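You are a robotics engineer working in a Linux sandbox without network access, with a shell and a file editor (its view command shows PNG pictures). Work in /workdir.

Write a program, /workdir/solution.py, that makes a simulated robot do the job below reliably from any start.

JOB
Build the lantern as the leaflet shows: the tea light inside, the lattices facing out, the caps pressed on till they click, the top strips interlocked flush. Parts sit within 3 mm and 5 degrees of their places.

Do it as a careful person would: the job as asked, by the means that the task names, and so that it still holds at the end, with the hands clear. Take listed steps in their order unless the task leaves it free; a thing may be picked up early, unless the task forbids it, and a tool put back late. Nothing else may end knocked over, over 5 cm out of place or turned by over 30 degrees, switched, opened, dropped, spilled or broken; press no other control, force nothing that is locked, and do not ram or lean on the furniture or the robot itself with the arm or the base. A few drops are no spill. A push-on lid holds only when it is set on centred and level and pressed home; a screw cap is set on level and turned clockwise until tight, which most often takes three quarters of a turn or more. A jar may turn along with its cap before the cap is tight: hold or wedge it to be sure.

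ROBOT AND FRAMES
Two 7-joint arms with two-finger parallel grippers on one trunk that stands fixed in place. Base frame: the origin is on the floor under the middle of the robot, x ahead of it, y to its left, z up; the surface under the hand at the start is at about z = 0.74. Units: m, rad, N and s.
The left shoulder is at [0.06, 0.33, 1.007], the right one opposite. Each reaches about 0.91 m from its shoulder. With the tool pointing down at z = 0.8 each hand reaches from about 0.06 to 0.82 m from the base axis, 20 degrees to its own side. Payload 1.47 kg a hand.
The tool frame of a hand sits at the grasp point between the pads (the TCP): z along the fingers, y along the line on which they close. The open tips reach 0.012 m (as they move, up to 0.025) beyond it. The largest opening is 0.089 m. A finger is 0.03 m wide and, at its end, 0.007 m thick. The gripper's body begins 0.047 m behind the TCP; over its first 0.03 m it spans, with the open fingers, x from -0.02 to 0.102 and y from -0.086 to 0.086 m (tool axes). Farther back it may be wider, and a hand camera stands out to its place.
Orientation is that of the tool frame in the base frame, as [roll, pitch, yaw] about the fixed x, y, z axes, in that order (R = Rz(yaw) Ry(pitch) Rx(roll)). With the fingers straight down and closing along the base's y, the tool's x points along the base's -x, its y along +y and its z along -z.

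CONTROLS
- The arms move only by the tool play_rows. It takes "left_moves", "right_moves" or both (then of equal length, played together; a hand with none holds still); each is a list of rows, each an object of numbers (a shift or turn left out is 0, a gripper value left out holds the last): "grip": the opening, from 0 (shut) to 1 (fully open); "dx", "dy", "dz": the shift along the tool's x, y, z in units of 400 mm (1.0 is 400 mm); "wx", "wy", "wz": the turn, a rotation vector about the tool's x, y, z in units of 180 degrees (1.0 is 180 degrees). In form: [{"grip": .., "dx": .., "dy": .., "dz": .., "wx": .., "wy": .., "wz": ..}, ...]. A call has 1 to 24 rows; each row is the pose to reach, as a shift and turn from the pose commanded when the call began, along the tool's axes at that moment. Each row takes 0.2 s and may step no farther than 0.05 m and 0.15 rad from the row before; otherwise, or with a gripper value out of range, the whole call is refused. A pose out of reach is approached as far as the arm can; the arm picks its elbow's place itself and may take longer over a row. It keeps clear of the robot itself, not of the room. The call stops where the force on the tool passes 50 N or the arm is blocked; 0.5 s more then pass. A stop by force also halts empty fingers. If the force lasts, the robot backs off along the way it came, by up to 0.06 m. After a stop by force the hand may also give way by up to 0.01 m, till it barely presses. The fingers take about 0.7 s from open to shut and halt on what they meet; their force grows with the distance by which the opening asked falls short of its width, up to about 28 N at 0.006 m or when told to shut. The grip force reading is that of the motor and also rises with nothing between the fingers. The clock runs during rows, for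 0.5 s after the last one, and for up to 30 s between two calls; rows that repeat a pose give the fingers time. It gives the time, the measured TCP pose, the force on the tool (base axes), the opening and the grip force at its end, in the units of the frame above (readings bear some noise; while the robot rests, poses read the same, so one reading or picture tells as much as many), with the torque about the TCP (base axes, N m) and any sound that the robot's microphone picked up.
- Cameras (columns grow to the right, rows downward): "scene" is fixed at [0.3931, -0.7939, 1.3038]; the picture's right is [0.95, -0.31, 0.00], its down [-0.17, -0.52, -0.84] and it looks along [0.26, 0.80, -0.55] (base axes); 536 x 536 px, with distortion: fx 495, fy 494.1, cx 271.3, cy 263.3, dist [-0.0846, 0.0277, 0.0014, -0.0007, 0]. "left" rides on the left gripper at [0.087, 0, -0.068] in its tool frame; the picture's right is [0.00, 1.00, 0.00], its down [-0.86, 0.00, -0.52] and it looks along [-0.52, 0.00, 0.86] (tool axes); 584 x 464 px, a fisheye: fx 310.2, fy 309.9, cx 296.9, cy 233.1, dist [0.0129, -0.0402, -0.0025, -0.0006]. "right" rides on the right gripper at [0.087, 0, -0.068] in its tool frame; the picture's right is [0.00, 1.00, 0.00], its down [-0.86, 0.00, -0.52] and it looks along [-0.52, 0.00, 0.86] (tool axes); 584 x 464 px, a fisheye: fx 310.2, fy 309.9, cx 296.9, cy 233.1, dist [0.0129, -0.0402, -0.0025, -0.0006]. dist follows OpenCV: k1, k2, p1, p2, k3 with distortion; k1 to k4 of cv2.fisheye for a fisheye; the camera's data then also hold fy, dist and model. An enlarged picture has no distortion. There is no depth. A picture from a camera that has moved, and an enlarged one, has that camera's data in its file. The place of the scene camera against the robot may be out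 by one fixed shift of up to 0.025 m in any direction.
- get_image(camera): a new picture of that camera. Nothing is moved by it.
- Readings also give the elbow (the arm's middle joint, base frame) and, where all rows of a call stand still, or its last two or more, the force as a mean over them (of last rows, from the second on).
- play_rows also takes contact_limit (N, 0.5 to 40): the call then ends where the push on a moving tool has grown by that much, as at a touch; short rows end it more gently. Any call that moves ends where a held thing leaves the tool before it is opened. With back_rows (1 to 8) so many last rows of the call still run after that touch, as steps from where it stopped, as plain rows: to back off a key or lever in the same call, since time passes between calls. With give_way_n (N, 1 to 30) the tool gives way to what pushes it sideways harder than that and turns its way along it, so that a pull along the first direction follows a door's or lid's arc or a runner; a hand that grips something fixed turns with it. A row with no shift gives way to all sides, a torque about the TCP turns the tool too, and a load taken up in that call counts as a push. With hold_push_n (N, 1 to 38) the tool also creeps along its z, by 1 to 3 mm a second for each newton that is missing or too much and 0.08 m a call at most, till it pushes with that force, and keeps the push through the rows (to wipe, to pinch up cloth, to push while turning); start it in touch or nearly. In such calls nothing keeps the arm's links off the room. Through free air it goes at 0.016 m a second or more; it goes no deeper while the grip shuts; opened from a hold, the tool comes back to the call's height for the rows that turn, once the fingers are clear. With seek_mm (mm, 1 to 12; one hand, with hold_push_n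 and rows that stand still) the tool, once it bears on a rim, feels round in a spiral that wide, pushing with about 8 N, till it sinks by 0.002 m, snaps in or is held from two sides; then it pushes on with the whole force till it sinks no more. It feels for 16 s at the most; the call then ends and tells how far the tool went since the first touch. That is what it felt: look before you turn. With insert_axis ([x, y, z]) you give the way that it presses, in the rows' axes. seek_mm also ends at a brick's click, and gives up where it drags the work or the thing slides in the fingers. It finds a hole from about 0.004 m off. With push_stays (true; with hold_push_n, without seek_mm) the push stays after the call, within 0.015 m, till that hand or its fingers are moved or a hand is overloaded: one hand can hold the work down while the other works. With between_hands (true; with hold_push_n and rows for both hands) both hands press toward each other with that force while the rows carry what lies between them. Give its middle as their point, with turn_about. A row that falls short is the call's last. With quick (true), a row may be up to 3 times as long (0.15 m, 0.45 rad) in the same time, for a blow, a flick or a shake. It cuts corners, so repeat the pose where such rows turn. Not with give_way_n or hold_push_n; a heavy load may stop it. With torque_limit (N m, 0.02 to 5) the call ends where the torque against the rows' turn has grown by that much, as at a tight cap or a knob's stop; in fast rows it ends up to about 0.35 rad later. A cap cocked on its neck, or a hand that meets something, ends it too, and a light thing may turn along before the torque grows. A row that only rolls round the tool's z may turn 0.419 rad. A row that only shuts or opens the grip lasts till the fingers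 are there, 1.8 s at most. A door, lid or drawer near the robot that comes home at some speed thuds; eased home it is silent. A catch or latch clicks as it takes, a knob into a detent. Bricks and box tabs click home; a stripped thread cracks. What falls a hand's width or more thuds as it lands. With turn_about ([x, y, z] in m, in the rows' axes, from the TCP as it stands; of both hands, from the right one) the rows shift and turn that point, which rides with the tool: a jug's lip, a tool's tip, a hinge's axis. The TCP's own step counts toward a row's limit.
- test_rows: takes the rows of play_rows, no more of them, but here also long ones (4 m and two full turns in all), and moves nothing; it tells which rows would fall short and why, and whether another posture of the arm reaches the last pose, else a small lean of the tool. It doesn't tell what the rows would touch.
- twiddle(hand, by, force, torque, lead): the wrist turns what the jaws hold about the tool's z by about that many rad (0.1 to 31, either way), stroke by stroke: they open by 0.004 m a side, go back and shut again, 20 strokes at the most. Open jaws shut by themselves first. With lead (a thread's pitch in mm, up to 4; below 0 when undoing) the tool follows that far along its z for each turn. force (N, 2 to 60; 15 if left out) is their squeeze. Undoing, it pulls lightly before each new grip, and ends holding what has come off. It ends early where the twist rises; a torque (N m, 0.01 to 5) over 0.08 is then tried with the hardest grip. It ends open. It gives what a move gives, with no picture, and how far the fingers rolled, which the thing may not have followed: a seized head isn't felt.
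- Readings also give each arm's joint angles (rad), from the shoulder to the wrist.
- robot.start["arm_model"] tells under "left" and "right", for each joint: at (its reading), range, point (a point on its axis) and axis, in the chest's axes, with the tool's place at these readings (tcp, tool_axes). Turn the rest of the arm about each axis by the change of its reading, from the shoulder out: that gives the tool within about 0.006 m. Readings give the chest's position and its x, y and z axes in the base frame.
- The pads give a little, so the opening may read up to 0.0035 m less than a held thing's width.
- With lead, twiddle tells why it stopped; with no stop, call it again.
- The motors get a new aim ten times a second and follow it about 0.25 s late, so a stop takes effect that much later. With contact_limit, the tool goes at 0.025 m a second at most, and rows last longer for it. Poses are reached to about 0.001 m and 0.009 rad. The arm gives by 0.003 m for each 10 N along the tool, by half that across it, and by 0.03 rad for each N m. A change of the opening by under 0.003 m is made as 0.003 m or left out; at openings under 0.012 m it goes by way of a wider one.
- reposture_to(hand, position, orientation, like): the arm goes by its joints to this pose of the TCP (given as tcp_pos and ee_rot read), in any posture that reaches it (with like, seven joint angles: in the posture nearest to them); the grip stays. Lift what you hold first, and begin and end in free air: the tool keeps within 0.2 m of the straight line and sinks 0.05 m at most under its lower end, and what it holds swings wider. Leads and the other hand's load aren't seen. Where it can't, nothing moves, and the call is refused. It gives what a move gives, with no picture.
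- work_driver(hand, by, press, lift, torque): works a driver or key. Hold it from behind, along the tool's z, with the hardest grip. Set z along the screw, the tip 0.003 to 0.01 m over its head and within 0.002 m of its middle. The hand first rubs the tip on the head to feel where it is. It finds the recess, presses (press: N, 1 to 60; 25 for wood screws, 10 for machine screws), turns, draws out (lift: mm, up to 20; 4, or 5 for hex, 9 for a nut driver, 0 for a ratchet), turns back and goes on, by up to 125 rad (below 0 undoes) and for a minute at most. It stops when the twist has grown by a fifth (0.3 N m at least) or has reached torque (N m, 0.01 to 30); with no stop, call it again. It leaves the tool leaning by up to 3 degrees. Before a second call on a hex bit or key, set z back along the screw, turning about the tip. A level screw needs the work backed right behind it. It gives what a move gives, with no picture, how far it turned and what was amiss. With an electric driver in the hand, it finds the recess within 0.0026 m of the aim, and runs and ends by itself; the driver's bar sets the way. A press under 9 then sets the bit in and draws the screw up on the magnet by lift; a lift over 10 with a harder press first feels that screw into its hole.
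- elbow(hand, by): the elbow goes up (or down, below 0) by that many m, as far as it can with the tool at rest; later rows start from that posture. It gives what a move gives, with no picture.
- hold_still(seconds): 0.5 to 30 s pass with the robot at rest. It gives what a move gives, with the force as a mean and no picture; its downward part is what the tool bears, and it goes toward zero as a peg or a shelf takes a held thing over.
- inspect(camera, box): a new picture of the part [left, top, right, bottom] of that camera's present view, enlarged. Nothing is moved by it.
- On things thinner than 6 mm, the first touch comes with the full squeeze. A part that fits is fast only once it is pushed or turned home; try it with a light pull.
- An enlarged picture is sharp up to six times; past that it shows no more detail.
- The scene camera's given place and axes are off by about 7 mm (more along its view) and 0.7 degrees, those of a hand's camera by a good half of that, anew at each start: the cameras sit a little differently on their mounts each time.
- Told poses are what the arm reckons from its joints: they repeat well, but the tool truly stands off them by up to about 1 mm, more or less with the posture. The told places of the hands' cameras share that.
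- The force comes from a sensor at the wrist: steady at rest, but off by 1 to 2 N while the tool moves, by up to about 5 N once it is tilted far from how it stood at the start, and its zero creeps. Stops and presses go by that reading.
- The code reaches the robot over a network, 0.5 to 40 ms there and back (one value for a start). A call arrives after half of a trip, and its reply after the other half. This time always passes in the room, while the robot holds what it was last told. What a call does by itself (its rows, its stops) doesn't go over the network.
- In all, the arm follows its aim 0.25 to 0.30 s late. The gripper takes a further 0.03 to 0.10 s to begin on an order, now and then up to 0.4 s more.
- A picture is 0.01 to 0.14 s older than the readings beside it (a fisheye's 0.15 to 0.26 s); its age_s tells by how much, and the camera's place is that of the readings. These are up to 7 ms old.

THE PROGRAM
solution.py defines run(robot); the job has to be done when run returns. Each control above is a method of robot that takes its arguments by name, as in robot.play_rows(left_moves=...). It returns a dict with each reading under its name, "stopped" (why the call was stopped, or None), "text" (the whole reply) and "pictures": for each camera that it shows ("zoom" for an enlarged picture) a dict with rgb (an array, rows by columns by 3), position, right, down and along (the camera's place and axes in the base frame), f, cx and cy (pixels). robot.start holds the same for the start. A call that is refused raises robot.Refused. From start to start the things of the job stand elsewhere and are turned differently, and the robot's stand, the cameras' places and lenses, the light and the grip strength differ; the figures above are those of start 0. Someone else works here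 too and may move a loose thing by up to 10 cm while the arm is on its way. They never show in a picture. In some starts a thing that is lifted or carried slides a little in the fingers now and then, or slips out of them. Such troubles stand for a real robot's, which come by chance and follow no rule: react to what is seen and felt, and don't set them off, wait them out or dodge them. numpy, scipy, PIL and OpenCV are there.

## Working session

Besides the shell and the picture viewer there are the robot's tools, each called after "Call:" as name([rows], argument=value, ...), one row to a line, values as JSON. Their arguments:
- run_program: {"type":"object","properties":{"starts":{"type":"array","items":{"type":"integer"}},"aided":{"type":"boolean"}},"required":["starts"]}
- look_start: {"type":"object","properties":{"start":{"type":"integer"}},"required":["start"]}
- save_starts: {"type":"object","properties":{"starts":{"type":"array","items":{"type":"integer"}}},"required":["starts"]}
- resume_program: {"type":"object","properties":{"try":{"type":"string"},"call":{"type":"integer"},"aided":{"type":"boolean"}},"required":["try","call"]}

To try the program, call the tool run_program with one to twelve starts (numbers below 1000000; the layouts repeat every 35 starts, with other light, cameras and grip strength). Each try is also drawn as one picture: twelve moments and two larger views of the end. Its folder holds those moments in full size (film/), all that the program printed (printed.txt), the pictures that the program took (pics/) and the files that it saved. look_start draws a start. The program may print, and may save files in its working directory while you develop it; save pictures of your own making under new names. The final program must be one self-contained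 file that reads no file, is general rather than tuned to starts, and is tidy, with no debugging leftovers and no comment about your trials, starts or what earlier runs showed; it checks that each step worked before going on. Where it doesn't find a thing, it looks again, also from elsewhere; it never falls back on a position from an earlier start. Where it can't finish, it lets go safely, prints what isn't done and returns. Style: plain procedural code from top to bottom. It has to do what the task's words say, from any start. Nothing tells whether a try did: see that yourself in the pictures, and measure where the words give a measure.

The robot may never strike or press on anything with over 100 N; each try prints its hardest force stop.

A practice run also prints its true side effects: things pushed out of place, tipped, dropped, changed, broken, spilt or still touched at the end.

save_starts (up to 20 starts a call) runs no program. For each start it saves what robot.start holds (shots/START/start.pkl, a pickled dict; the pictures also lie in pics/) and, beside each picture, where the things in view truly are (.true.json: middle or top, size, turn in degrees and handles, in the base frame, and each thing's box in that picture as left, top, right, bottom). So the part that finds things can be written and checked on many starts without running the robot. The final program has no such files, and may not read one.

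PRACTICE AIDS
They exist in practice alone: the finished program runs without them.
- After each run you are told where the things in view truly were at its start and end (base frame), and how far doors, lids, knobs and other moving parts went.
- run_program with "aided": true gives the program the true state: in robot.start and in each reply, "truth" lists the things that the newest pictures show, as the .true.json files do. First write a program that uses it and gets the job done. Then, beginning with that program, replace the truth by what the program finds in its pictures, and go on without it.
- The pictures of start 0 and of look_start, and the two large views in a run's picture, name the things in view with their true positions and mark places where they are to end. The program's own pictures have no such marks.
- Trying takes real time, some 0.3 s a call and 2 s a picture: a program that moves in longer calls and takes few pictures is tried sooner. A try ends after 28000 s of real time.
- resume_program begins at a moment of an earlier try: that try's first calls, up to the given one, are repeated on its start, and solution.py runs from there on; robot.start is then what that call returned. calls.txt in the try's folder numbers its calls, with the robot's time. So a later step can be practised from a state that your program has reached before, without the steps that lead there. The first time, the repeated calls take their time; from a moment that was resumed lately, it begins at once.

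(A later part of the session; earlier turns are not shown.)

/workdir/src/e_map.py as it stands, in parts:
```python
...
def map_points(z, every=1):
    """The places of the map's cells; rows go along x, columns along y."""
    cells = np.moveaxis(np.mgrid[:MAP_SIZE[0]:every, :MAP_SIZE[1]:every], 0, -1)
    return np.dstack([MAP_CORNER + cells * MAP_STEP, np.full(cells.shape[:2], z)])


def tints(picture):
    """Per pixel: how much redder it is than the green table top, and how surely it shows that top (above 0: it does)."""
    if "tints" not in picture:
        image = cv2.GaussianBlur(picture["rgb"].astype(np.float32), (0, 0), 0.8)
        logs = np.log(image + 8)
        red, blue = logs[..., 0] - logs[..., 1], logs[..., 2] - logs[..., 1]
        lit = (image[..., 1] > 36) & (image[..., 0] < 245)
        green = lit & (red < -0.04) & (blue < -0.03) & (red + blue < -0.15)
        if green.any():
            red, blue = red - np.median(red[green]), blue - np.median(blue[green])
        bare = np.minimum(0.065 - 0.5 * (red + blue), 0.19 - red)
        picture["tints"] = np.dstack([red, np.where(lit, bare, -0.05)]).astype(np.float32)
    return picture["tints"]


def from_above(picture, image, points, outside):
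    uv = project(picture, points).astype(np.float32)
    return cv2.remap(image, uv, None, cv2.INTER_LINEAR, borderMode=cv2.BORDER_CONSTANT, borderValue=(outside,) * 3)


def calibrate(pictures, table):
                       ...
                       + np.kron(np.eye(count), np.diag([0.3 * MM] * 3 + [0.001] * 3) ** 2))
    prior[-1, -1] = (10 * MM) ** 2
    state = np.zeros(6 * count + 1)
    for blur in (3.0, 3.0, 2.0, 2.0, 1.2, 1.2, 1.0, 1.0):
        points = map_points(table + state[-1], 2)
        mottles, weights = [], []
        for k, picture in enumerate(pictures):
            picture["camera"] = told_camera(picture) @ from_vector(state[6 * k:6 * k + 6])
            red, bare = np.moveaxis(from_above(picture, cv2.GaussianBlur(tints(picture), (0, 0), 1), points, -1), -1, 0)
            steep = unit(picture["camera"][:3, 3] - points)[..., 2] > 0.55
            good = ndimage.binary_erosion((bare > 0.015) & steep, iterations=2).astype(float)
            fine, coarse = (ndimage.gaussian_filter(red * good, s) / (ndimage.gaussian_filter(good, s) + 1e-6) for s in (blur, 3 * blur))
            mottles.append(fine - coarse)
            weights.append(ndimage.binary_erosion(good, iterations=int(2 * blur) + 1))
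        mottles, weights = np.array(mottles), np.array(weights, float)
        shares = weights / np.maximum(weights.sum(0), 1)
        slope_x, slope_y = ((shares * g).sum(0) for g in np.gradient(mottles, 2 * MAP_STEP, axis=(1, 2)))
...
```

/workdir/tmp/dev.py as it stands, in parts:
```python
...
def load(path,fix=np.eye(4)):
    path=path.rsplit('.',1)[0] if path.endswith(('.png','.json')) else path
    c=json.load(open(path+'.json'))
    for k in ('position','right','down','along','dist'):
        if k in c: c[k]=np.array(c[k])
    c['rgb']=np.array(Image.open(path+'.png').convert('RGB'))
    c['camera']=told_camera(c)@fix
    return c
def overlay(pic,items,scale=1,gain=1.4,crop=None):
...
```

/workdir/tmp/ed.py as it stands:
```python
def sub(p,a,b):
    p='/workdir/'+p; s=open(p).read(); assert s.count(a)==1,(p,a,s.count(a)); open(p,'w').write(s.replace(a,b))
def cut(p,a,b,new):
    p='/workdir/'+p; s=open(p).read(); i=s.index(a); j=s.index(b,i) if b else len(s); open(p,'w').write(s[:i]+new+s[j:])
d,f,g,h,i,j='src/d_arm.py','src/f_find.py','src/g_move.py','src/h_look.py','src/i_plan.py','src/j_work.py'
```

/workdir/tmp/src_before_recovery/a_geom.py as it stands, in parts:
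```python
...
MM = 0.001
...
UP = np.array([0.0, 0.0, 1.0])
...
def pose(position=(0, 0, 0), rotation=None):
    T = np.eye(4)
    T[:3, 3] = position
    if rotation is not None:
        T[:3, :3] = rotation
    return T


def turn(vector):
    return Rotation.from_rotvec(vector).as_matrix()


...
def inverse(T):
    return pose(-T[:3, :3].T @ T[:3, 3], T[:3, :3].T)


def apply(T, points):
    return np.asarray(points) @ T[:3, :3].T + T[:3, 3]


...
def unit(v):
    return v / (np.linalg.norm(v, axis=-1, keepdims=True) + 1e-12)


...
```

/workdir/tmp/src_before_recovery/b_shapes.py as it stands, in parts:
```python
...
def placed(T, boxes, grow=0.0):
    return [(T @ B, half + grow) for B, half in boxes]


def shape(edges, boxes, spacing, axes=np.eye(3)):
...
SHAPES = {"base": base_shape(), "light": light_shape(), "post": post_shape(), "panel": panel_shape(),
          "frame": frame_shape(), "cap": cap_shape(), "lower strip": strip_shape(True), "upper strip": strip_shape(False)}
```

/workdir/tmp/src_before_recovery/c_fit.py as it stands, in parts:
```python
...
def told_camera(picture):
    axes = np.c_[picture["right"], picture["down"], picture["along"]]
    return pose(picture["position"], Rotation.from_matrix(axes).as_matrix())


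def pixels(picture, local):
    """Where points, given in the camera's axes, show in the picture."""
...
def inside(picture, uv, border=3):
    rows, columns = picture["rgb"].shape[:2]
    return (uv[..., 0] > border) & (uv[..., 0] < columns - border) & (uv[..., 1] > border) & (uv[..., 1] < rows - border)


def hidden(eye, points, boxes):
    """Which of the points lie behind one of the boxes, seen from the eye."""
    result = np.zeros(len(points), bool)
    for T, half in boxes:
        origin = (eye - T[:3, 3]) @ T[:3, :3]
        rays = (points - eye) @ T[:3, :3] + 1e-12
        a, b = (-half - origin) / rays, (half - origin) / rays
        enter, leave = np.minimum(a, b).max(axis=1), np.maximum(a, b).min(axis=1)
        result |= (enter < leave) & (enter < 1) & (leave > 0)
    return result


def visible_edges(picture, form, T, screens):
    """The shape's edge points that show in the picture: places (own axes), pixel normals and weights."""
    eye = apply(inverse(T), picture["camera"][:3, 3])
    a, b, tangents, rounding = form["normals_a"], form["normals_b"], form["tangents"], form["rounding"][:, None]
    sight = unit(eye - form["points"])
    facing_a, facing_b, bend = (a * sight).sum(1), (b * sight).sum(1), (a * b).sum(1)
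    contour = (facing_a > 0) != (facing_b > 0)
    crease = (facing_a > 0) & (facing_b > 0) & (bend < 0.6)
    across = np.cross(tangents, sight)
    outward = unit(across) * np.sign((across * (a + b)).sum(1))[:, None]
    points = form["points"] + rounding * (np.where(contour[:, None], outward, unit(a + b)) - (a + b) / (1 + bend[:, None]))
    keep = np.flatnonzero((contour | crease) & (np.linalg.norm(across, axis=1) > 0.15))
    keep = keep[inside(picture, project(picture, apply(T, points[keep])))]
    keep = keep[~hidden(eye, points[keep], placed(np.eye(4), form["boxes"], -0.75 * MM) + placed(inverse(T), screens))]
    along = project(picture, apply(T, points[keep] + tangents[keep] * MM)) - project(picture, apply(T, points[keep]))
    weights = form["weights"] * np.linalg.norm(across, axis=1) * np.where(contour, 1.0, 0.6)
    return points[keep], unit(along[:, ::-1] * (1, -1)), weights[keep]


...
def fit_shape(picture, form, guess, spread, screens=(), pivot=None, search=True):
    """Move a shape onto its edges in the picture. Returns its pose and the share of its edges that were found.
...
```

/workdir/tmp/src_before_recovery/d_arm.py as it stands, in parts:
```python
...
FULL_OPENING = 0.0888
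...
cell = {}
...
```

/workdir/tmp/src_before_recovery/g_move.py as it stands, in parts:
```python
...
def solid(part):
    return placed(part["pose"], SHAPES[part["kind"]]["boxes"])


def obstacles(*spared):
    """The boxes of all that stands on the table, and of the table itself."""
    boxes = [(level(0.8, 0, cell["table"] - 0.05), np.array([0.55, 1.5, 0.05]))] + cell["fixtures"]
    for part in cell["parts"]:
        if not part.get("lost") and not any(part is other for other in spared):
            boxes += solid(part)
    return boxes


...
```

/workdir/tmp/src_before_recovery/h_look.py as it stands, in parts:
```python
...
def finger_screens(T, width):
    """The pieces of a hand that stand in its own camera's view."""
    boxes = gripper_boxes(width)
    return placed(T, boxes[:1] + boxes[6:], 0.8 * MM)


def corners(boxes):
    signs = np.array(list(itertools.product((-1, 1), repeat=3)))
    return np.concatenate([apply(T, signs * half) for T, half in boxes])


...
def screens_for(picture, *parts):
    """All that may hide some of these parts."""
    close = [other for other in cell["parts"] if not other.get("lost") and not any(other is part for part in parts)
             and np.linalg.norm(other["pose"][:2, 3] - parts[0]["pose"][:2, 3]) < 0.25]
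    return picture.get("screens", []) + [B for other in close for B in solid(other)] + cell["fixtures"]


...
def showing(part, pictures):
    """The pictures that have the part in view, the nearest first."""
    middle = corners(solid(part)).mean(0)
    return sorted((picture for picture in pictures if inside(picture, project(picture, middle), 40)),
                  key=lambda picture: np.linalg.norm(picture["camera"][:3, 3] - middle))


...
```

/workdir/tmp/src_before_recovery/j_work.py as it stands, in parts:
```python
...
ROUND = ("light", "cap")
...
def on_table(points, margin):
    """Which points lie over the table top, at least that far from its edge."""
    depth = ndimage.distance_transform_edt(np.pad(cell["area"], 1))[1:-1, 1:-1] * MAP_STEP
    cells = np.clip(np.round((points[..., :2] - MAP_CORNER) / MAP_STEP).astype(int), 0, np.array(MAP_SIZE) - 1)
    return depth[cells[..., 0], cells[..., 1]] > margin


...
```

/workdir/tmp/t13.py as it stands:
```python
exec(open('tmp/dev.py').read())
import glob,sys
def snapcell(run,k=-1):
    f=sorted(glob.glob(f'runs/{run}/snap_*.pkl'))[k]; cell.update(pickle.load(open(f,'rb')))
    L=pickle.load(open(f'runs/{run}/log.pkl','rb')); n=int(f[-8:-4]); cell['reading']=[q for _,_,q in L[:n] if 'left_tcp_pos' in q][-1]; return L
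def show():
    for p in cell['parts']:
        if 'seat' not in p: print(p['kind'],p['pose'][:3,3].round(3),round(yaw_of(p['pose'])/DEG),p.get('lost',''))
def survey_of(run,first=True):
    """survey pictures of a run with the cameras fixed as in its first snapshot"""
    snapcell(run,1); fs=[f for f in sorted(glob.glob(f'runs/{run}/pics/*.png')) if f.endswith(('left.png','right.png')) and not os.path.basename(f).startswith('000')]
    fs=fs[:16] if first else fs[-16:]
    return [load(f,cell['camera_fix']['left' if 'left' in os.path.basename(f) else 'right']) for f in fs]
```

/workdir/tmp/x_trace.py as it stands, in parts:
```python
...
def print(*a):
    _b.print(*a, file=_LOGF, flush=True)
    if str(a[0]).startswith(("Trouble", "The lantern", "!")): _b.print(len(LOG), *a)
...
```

View /workdir/tmp/m.png

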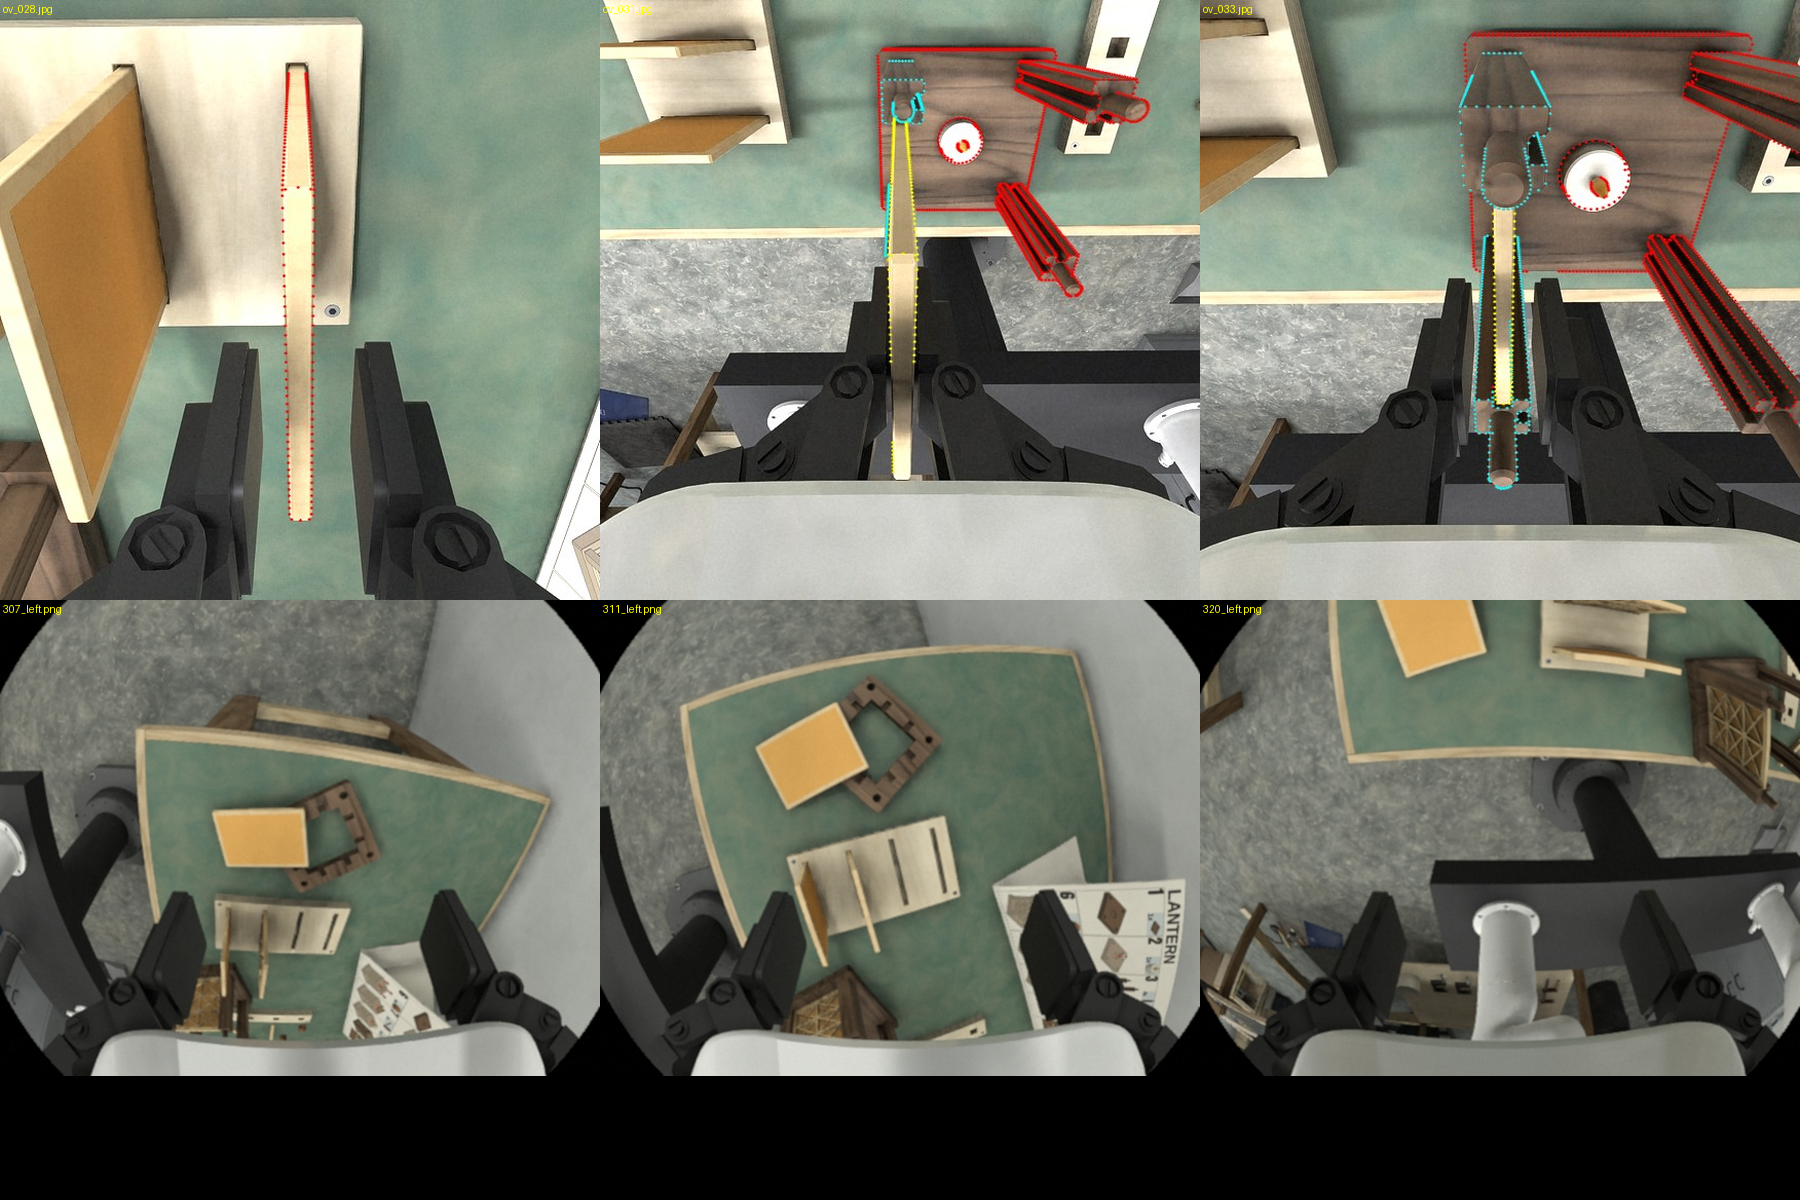

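```bash
cd /workdir && cat > tmp/e.py <<'EOF'
exec(open('tmp/ed.py').read())
cut('src/c_fit.py','def hidden(','def visible_edges','''def ray_hits(eye, rays, T, half):
    """After how many of their lengths the rays from the eye enter the box (infinite if they miss it)."""
    origin, rays = (eye - T[:3, 3]) @ T[:3, :3], rays @ T[:3, :3] + 1e-12
    a, b = (-half - origin) / rays, (half - origin) / rays
    enter, leave = np.minimum(a, b).max(axis=-1), np.maximum(a, b).min(axis=-1)
    return np.where((enter < leave) & (leave > 0), enter, np.inf)


def hidden(eye, points, boxes):
    """Which of the points lie behind one of the boxes, seen from the eye."""
    result = np.zeros(len(points), bool)
    for T, half in boxes:
        result |= ray_hits(eye, points - eye, T, half) < 1
    return result


''')
cut('src/e_map.py','def tints(','def from_above','''def tints(picture):
    """Per pixel: how much redder it is than the green table top, how surely it shows that top (above 0: it does),
    and how much bluer and brighter it is."""
    if "tints" not in picture:
        image = cv2.GaussianBlur(picture["rgb"].astype(np.float32), (0, 0), 0.8)
        logs = np.log(image + 8)
        red, blue, bright = logs[..., 0] - logs[..., 1], logs[..., 2] - logs[..., 1], logs[..., 1] - 4.8
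        lit = (image[..., 1] > 36) & (image[..., 0] < 245)
        green = lit & (red < -0.04) & (blue < -0.03) & (red + blue < -0.15)
        if green.any():
            red, blue, bright = (tint - np.median(tint[green]) for tint in (red, blue, bright))
        bare = np.minimum(0.065 - 0.5 * (red + blue), 0.19 - red)
        picture["tints"] = np.dstack([red, np.where(lit, bare, -0.05), blue, bright]).astype(np.float32)
    return picture["tints"]


''')
sub('src/e_map.py','cv2.GaussianBlur(tints(picture), (0, 0), 1)','cv2.GaussianBlur(tints(picture)[..., :2], (0, 0), 1)')
EOF
python3 tmp/e.py
cat > src/k_lost.py <<'EOF'


# ---------------------------------------------------------------- finding a part that has gone astray

COLOUR_LOW, COLOUR_STEP, COLOUR_BINS = np.array([-0.3, -1.0, -2.4]), np.array([0.04, 0.04, 0.2]), (40, 40, 20)
VOXEL = 4 * MM


def sight_lines(picture):
    """The directions in which every second pixel looks."""
    rows, columns = np.indices(picture["rgb"].shape[:2])[:, ::2, ::2]
    offsets = np.dstack([columns - picture["cx"], rows - picture["cy"]])
    angles = np.linspace(0, 1.2, 200)
    radii = pixels(picture, np.c_[np.sin(angles), 0 * angles, np.cos(angles)])[:, 0] - picture["cx"]
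    angle = np.interp(np.linalg.norm(offsets, axis=2), radii, angles)
    return np.dstack([unit(offsets) * np.sin(angle)[..., None], np.cos(angle)]) @ picture["camera"][:3, :3].T


def expected_view(picture):
    """What every second pixel should show, by all that is known: its distance, and a mask for each name of a thing."""
    eye, rays = picture["camera"][:3, 3], sight_lines(picture)
    depth = (cell["table"] - eye[2]) / np.minimum(rays[..., 2], -0.01)
    labels = on_table(eye + depth[..., None] * rays, 0).astype(int)
    things = [(k, [B]) for k, B in enumerate(cell["fixtures"])] + [("hand", placed(np.eye(4), picture["screens"], 0.004))]
    things += [(part["kind"].split()[-1], solid(part)) for part in cell["parts"] if not part.get("lost")]
    names = ["beyond", "table"] + list({name: None for name, _ in things})
    for name, boxes in things:
        for T, half in boxes:
            way = T[:3, 3] - eye
            cone = rays @ way > np.sqrt(way @ way - half @ half) if way @ way > half @ half else np.ones_like(depth, bool)
            hits = ray_hits(eye, rays[cone], T, half)
            labels[cone] = np.where(hits < depth[cone], names.index(name), labels[cone])
            depth[cone] = np.minimum(hits, depth[cone])
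    return depth, {name: labels == k for k, name in enumerate(names) if name != "hand"}


def colour_bins(picture):
    bins = np.clip((tints(picture)[::2, ::2, [0, 2, 3]] - COLOUR_LOW) / COLOUR_STEP, 0, np.array(COLOUR_BINS) - 1)
    return np.ravel_multi_index(np.moveaxis(bins.astype(int), -1, 0), COLOUR_BINS)


def learn_colours(pictures):
    """For each name of a thing, how common each colour is on it."""
    counts = {}
    for picture in pictures:
        bins = colour_bins(picture)
        for name, mask in expected_view(picture)[1].items():
            counts[name] = counts.get(name, 0) + np.bincount(bins[ndimage.binary_erosion(mask)], minlength=np.prod(COLOUR_BINS))
    return {name: ndimage.gaussian_filter(count.reshape(COLOUR_BINS) / max(count.sum(), 1), (0.8, 0.8, 1.6)).ravel()
            for name, count in counts.items()}


def evidence(kind, pictures, points):
    """For points in space, from 1 if all pictures show this kind's colours there in place of the expected ones, to -1."""
    own = cell["colours"][kind.split()[-1]] + 5e-5
    total, count = np.zeros(points.shape[:-1]), np.zeros(points.shape[:-1])
    for picture in pictures:
        (depth, masks), bins = expected_view(picture), colour_bins(picture)
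        votes, counted = np.zeros(depth.shape), np.zeros(depth.shape)
        for name, mask in masks.items():
            vote = np.clip(np.log(own[bins] / (cell["colours"][name][bins] + 2e-5)) / 2.5, -1, 1)
            inner = ndimage.binary_erosion(mask, iterations=2)
            votes += np.where(inner, vote, np.minimum(vote, 0.2)) * mask
            counted += mask * (0.3 if name == "beyond" else 1.0)
        local = apply(inverse(picture["camera"]), points)
        uv = pixels(picture, local)
        shown = inside(picture, uv) & (local[..., 2] > 0.45 * np.linalg.norm(local, axis=-1))
        column, row = np.round(uv[shown] / 2).astype(int).T
        distance = np.linalg.norm(local[shown], axis=1)
        weight = counted[row, column] * (distance < depth[row, column]) * (0.3 / distance) ** 2
        total[shown] += weight * votes[row, column] * np.where(votes[row, column] < 0, 2, 1)
        count[shown] += weight
    return np.maximum((total - 0.2) / (count + 0.5), -1)


def grid(low, high, step):
    return np.stack(np.meshgrid(*(np.arange(a, b, step) for a, b in zip(low, high)), indexing="ij"), axis=-1)


def middle_of(kind):
    points = corners(SHAPES[kind]["boxes"])
    return (points.min(axis=0) + points.max(axis=0)) / 2


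def body_points(kind, count=120):
    """Points spread through a part's solid, about its middle."""
    boxes, random = SHAPES[kind]["boxes"], np.random.default_rng(0)
    volumes = np.array([half.prod() for _, half in boxes])
    chosen = random.choice(len(boxes), count, p=volumes / volumes.sum())
    return np.array([apply(boxes[k][0], boxes[k][1] * np.sin(random.uniform(-2, 2, 3))) for k in chosen]) - middle_of(kind)


def likely_spots(part, pictures):
    """The middles of the lumps of this part's colours that nothing accounts for, the likeliest first."""
    ground = map_points(cell["table"])[cell["area"]]
    points = grid(ground.min(axis=0) + UP * 0.003, ground.max(axis=0) + UP * 0.21, 1.5 * VOXEL)
    signs = evidence(part["kind"], pictures, points) * on_table(points, 0)
    labels, count = ndimage.label(signs > 0.25, np.ones((3, 3, 3)))
    index = np.arange(count) + 1
    spots = points[0, 0, 0] + 1.5 * VOXEL * np.reshape(ndimage.center_of_mass(signs, labels, index), (-1, 3))
    worth = np.sqrt(ndimage.sum(signs - 0.2, labels, index)) / (0.3 + np.linalg.norm(spots[:, :2] - part["pose"][:2, 3], axis=1))
    print("  spots", spots[np.argsort(-worth)[:3]].round(3).tolist(), np.sort(worth)[::-1][:3])
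    return spots[np.argsort(-worth)]


def likely_poses(kind, pictures, spot):
    """Poses near the spot at which a part fills what the pictures show there; they all differ, and the best come first."""
    body, random = body_points(kind), np.random.default_rng(0)
    size = np.linalg.norm(body, axis=1).max()
    step = min(VOXEL, size / 10)
    points = grid(spot - 1.5 * size - 0.02, spot + 1.5 * size + 0.02, step)
    signs = np.where(points[..., 2] < cell["table"], -1, evidence(kind, pictures, points))

    def filling(middles, turns):
        at = (middles[:, None] + body @ turns.transpose(0, 2, 1) - points[0, 0, 0]) / step
        return ndimage.map_coordinates(signs, np.moveaxis(at, -1, 0), order=1, cval=-1).mean(axis=1)

    chance = np.maximum(ndimage.gaussian_filter(signs, 1).ravel(), 0) ** 2 + 1e-9
    middles = random.choice(points.reshape(-1, 3), 6000, p=chance / chance.sum())
    turns = Rotation.from_quat(random.normal(size=(6000, 4))).as_matrix()
    scores = filling(middles, turns)
    for count, scale in ((1500, 0.25), (600, 0.15), (400, 0.08), (300, 0.04)):
        best = np.argsort(-scores)[:count]
        middles, turns, scores = middles[best], turns[best], scores[best]
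        for _ in range(15):
            moved = middles + 0.6 * scale * size * random.normal(size=(count, 3))
            turned = turn(scale * random.normal(size=(count, 3))) @ turns
            new = filling(moved, turned)
            better = new > scores
            middles[better], turns[better], scores[better] = moved[better], turned[better], new[better]
    poses = []
    for k in np.argsort(-scores):
        T = pose(middles[k] - turns[k] @ middle_of(kind), turns[k])
        if scores[k] > 0.6 * scores.max() and all(np.linalg.norm(T[:3, 2] - other[:3, 2]) > 0.35 for other in poses):
            poses.append(T)
    print("  filling", scores.max().round(2), len(poses))
    return poses[:40]


def turned_over(kind, T):
    """Poses that fill nearly the same room as T."""
    quarters = {"post": [(0, 0, 1), (2, 0, 0)], "panel": [(0, 1, 0)], "frame": [(2, 0, 0)]}.get(kind, [(2, 0, 0)])
    quarters += [(1, 0, 0), (-1, 0, 0)] * kind.endswith("strip")
    return [T @ pose(middle_of(kind), turn(np.array(quarter) * np.pi / 2)) @ pose(-middle_of(kind)) for quarter in quarters]


def fit_views(part, guess, pictures, search):
    """Fit a part to several pictures in turn. Returns its pose and mean match."""
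    form, T, matches = SHAPES[part["kind"]], guess, []
    swing = np.clip(0.12 / np.linalg.norm(corners(form["boxes"]) - middle_of(part["kind"]), axis=1).max(), 2, 8)
    for k, picture in enumerate(2 * pictures):
        first = k < len(pictures)
        spread = np.array([2, 2, 2, swing, swing, 0.01 if part["kind"] in ROUND else swing]) * (1 if first else 0.4)
        T, match = fit_shape(picture, form, T, spread, screens_for(picture, dict(part, pose=T)), T @ pose(middle_of(part["kind"])), search and first)
        matches.append(match)
    return T, np.mean(matches[len(pictures):]), 


def best_pose(part, guesses, pictures):
    """The pose that matches the pictures best, from among the guesses and their look-alikes; with its match."""
    fits = sorted((fit_views(part, T, pictures, False) for T in guesses), key=lambda fit: -fit[1])
    fits = sorted((fit_views(part, T, pictures, True) for T in [T for T, _ in fits[:4]] + guesses[:2]), key=lambda fit: -fit[1]) + fits
    fits += [fit_views(part, T, pictures, True) for T in turned_over(part["kind"], fits[0][0])]
    print("  fits", [round(m, 2) for _, m in fits])
    return max(fits, key=lambda fit: fit[1])
EOF
cat > tmp/t30.py <<'EOF'
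exec(open('tmp/t13.py').read())
def with_screens(ps):
    for p in ps:
        hand='left' if np.allclose(p['cx'],cell['lens']['left']['cx']) else 'right'
        p['screens']=finger_screens(told_camera(p)@inverse(cell['mount'][p['hand']]),FULL_OPENING)
    return ps
def surv(run,first):
    snapcell(run,1); fs=[f for f in sorted(glob.glob(f'runs/{run}/pics/*.png')) if f.endswith(('left.png','right.png')) and not os.path.basename(f).startswith('000')]
    fs=fs[:16] if first else fs[-16:]; out=[]
    for f in fs:
        hand='left' if 'left' in os.path.basename(f) else 'right'
        p=load(f,cell['camera_fix'][hand]); p['hand']=hand; out.append(p)
    return with_screens(out)
if __name__=='__main__':
  ims=[]
  for run in sys.argv[1:]:
    t=time.time(); P0=surv(run,True); col=learn_colours(P0); print('learn',time.time()-t)
    P1=surv(run,False); snapcell(run,-1); cell['colours']=col
    for part in [p for p in cell['parts'] if p.get('lost')]:
        t=time.time(); spots=likely_spots(part,P1); print(run,part['kind'],'spots',time.time()-t)
        t=time.time(); G=likely_poses(part['kind'],P1,spots[0]); print('poses',time.time()-t)
        near3=showing(dict(part,pose=G[0]),P1)[:3]
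        t=time.time(); T,m=best_pose(part,G,near3); print('fit',time.time()-t,m,apply(T,middle_of(part['kind'])).round(3).tolist(),T[:3,2])
        for p in near3:
            ims.append(cv2.resize(overlay(p,[(part['kind'],G[0]),(part['kind'],T)],3,1.2,40),(400,400)))
  Image.fromarray(np.vstack([np.hstack(ims[k:k+3]) for k in range(0,len(ims),3)])).save('tmp/m.png')
EOF
python3 tmp/t30.py 019_start79 020_start82 023_start115 023_start127
```

```text
learn 1.7310731410980225
  spots [[0.564, 0.413, 0.772], [0.548, -0.686, 0.925], [0.63, -0.729, 0.858]] [59.25 12.06  7.89]
019_start79 panel spots 3.2952048778533936
  filling 0.38 2
poses 2.6461424827575684
  fits [np.float64(1.0), np.float64(1.0), np.float64(1.0), np.float64(1.0), np.float64(1.0), np.float64(1.0), np.float64(0.32)]
fit 3.2424235343933105 1.0000000000000002 [0.571, 0.413, 0.757] [0.96 0.22 0.18]
learn 1.7347166538238525
  spots [[0.54, 0.407, 0.803], [0.469, 0.378, 0.867], [0.519, 0.409, 0.923]] [95.49 13.67  7.74]
020_start82 panel spots 3.6896536350250244
  filling 0.38 15
poses 2.4114842414855957
  fits [np.float64(0.96), np.float64(0.96), np.float64(0.96), np.float64(0.96), np.float64(0.64), np.float64(0.54), np.float64(0.96), np.float64(0.96), np.float64(0.53), np.float64(0.51), np.float64(0.48), np.float64(0.45), np.float64(0.43), np.float64(0.35), np.float64(0.32), np.float64(0.31), np.float64(0.24), np.float64(0.24), np.float64(0.19), np.float64(0.18), np.float64(0.16), np.float64(0.63)]
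fit 5.776872158050537 0.964710956306794 [0.539, 0.41, 0.805] [-0.8   0.54  0.26]
learn 1.5941553115844727
  spots [[0.613, -0.029, 0.761], [0.879, 0.13, 0.808], [0.911, 0.371, 0.919]] [29.8   6.76  4.97]
023_start115 post spots 3.555964946746826
  filling 0.44 2
poses 2.5383877754211426
  fits [np.float64(0.85), np.float64(0.84), np.float64(0.67), np.float64(0.62), np.float64(0.84), np.float64(0.66), np.float64(0.45), np.float64(0.37)]
fit 5.570087671279907 0.8471290872153144 [0.611, -0.03, 0.761] [ 0.98  0.18 -0.11]
learn 1.431823968887329
  spots [[0.557, -0.027, 0.763], [0.534, -0.704, 0.925], [0.464, -0.712, 0.927]] [17.32  5.72  4.07]
023_start127 light spots 3.3902549743652344
  filling 0.43 22
poses 1.770784854888916
  fits [np.float64(1.0), np.float64(0.98), np.float64(0.97), np.float64(0.95), np.float64(0.95), np.float64(0.93), np.float64(0.98), np.float64(0.96), np.float64(0.95), np.float64(0.94), np.float64(0.94), np.float64(0.9), np.float64(0.81), np.float64(0.78), np.float64(0.77), np.float64(0.76), np.float64(0.74), np.float64(0.74), np.float64(0.74), np.float64(0.73), np.float64(0.72), np.float64(0.72), np.float64(0.7), np.float64(0.66), np.float64(0.64), np.float64(0.6), np.float64(0.6), np.float64(0.56), np.float64(0.28)]
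fit 4.543792009353638 0.9990496099074458 [0.559, -0.034, 0.767] [ 0.26 -0.73  0.63]
```

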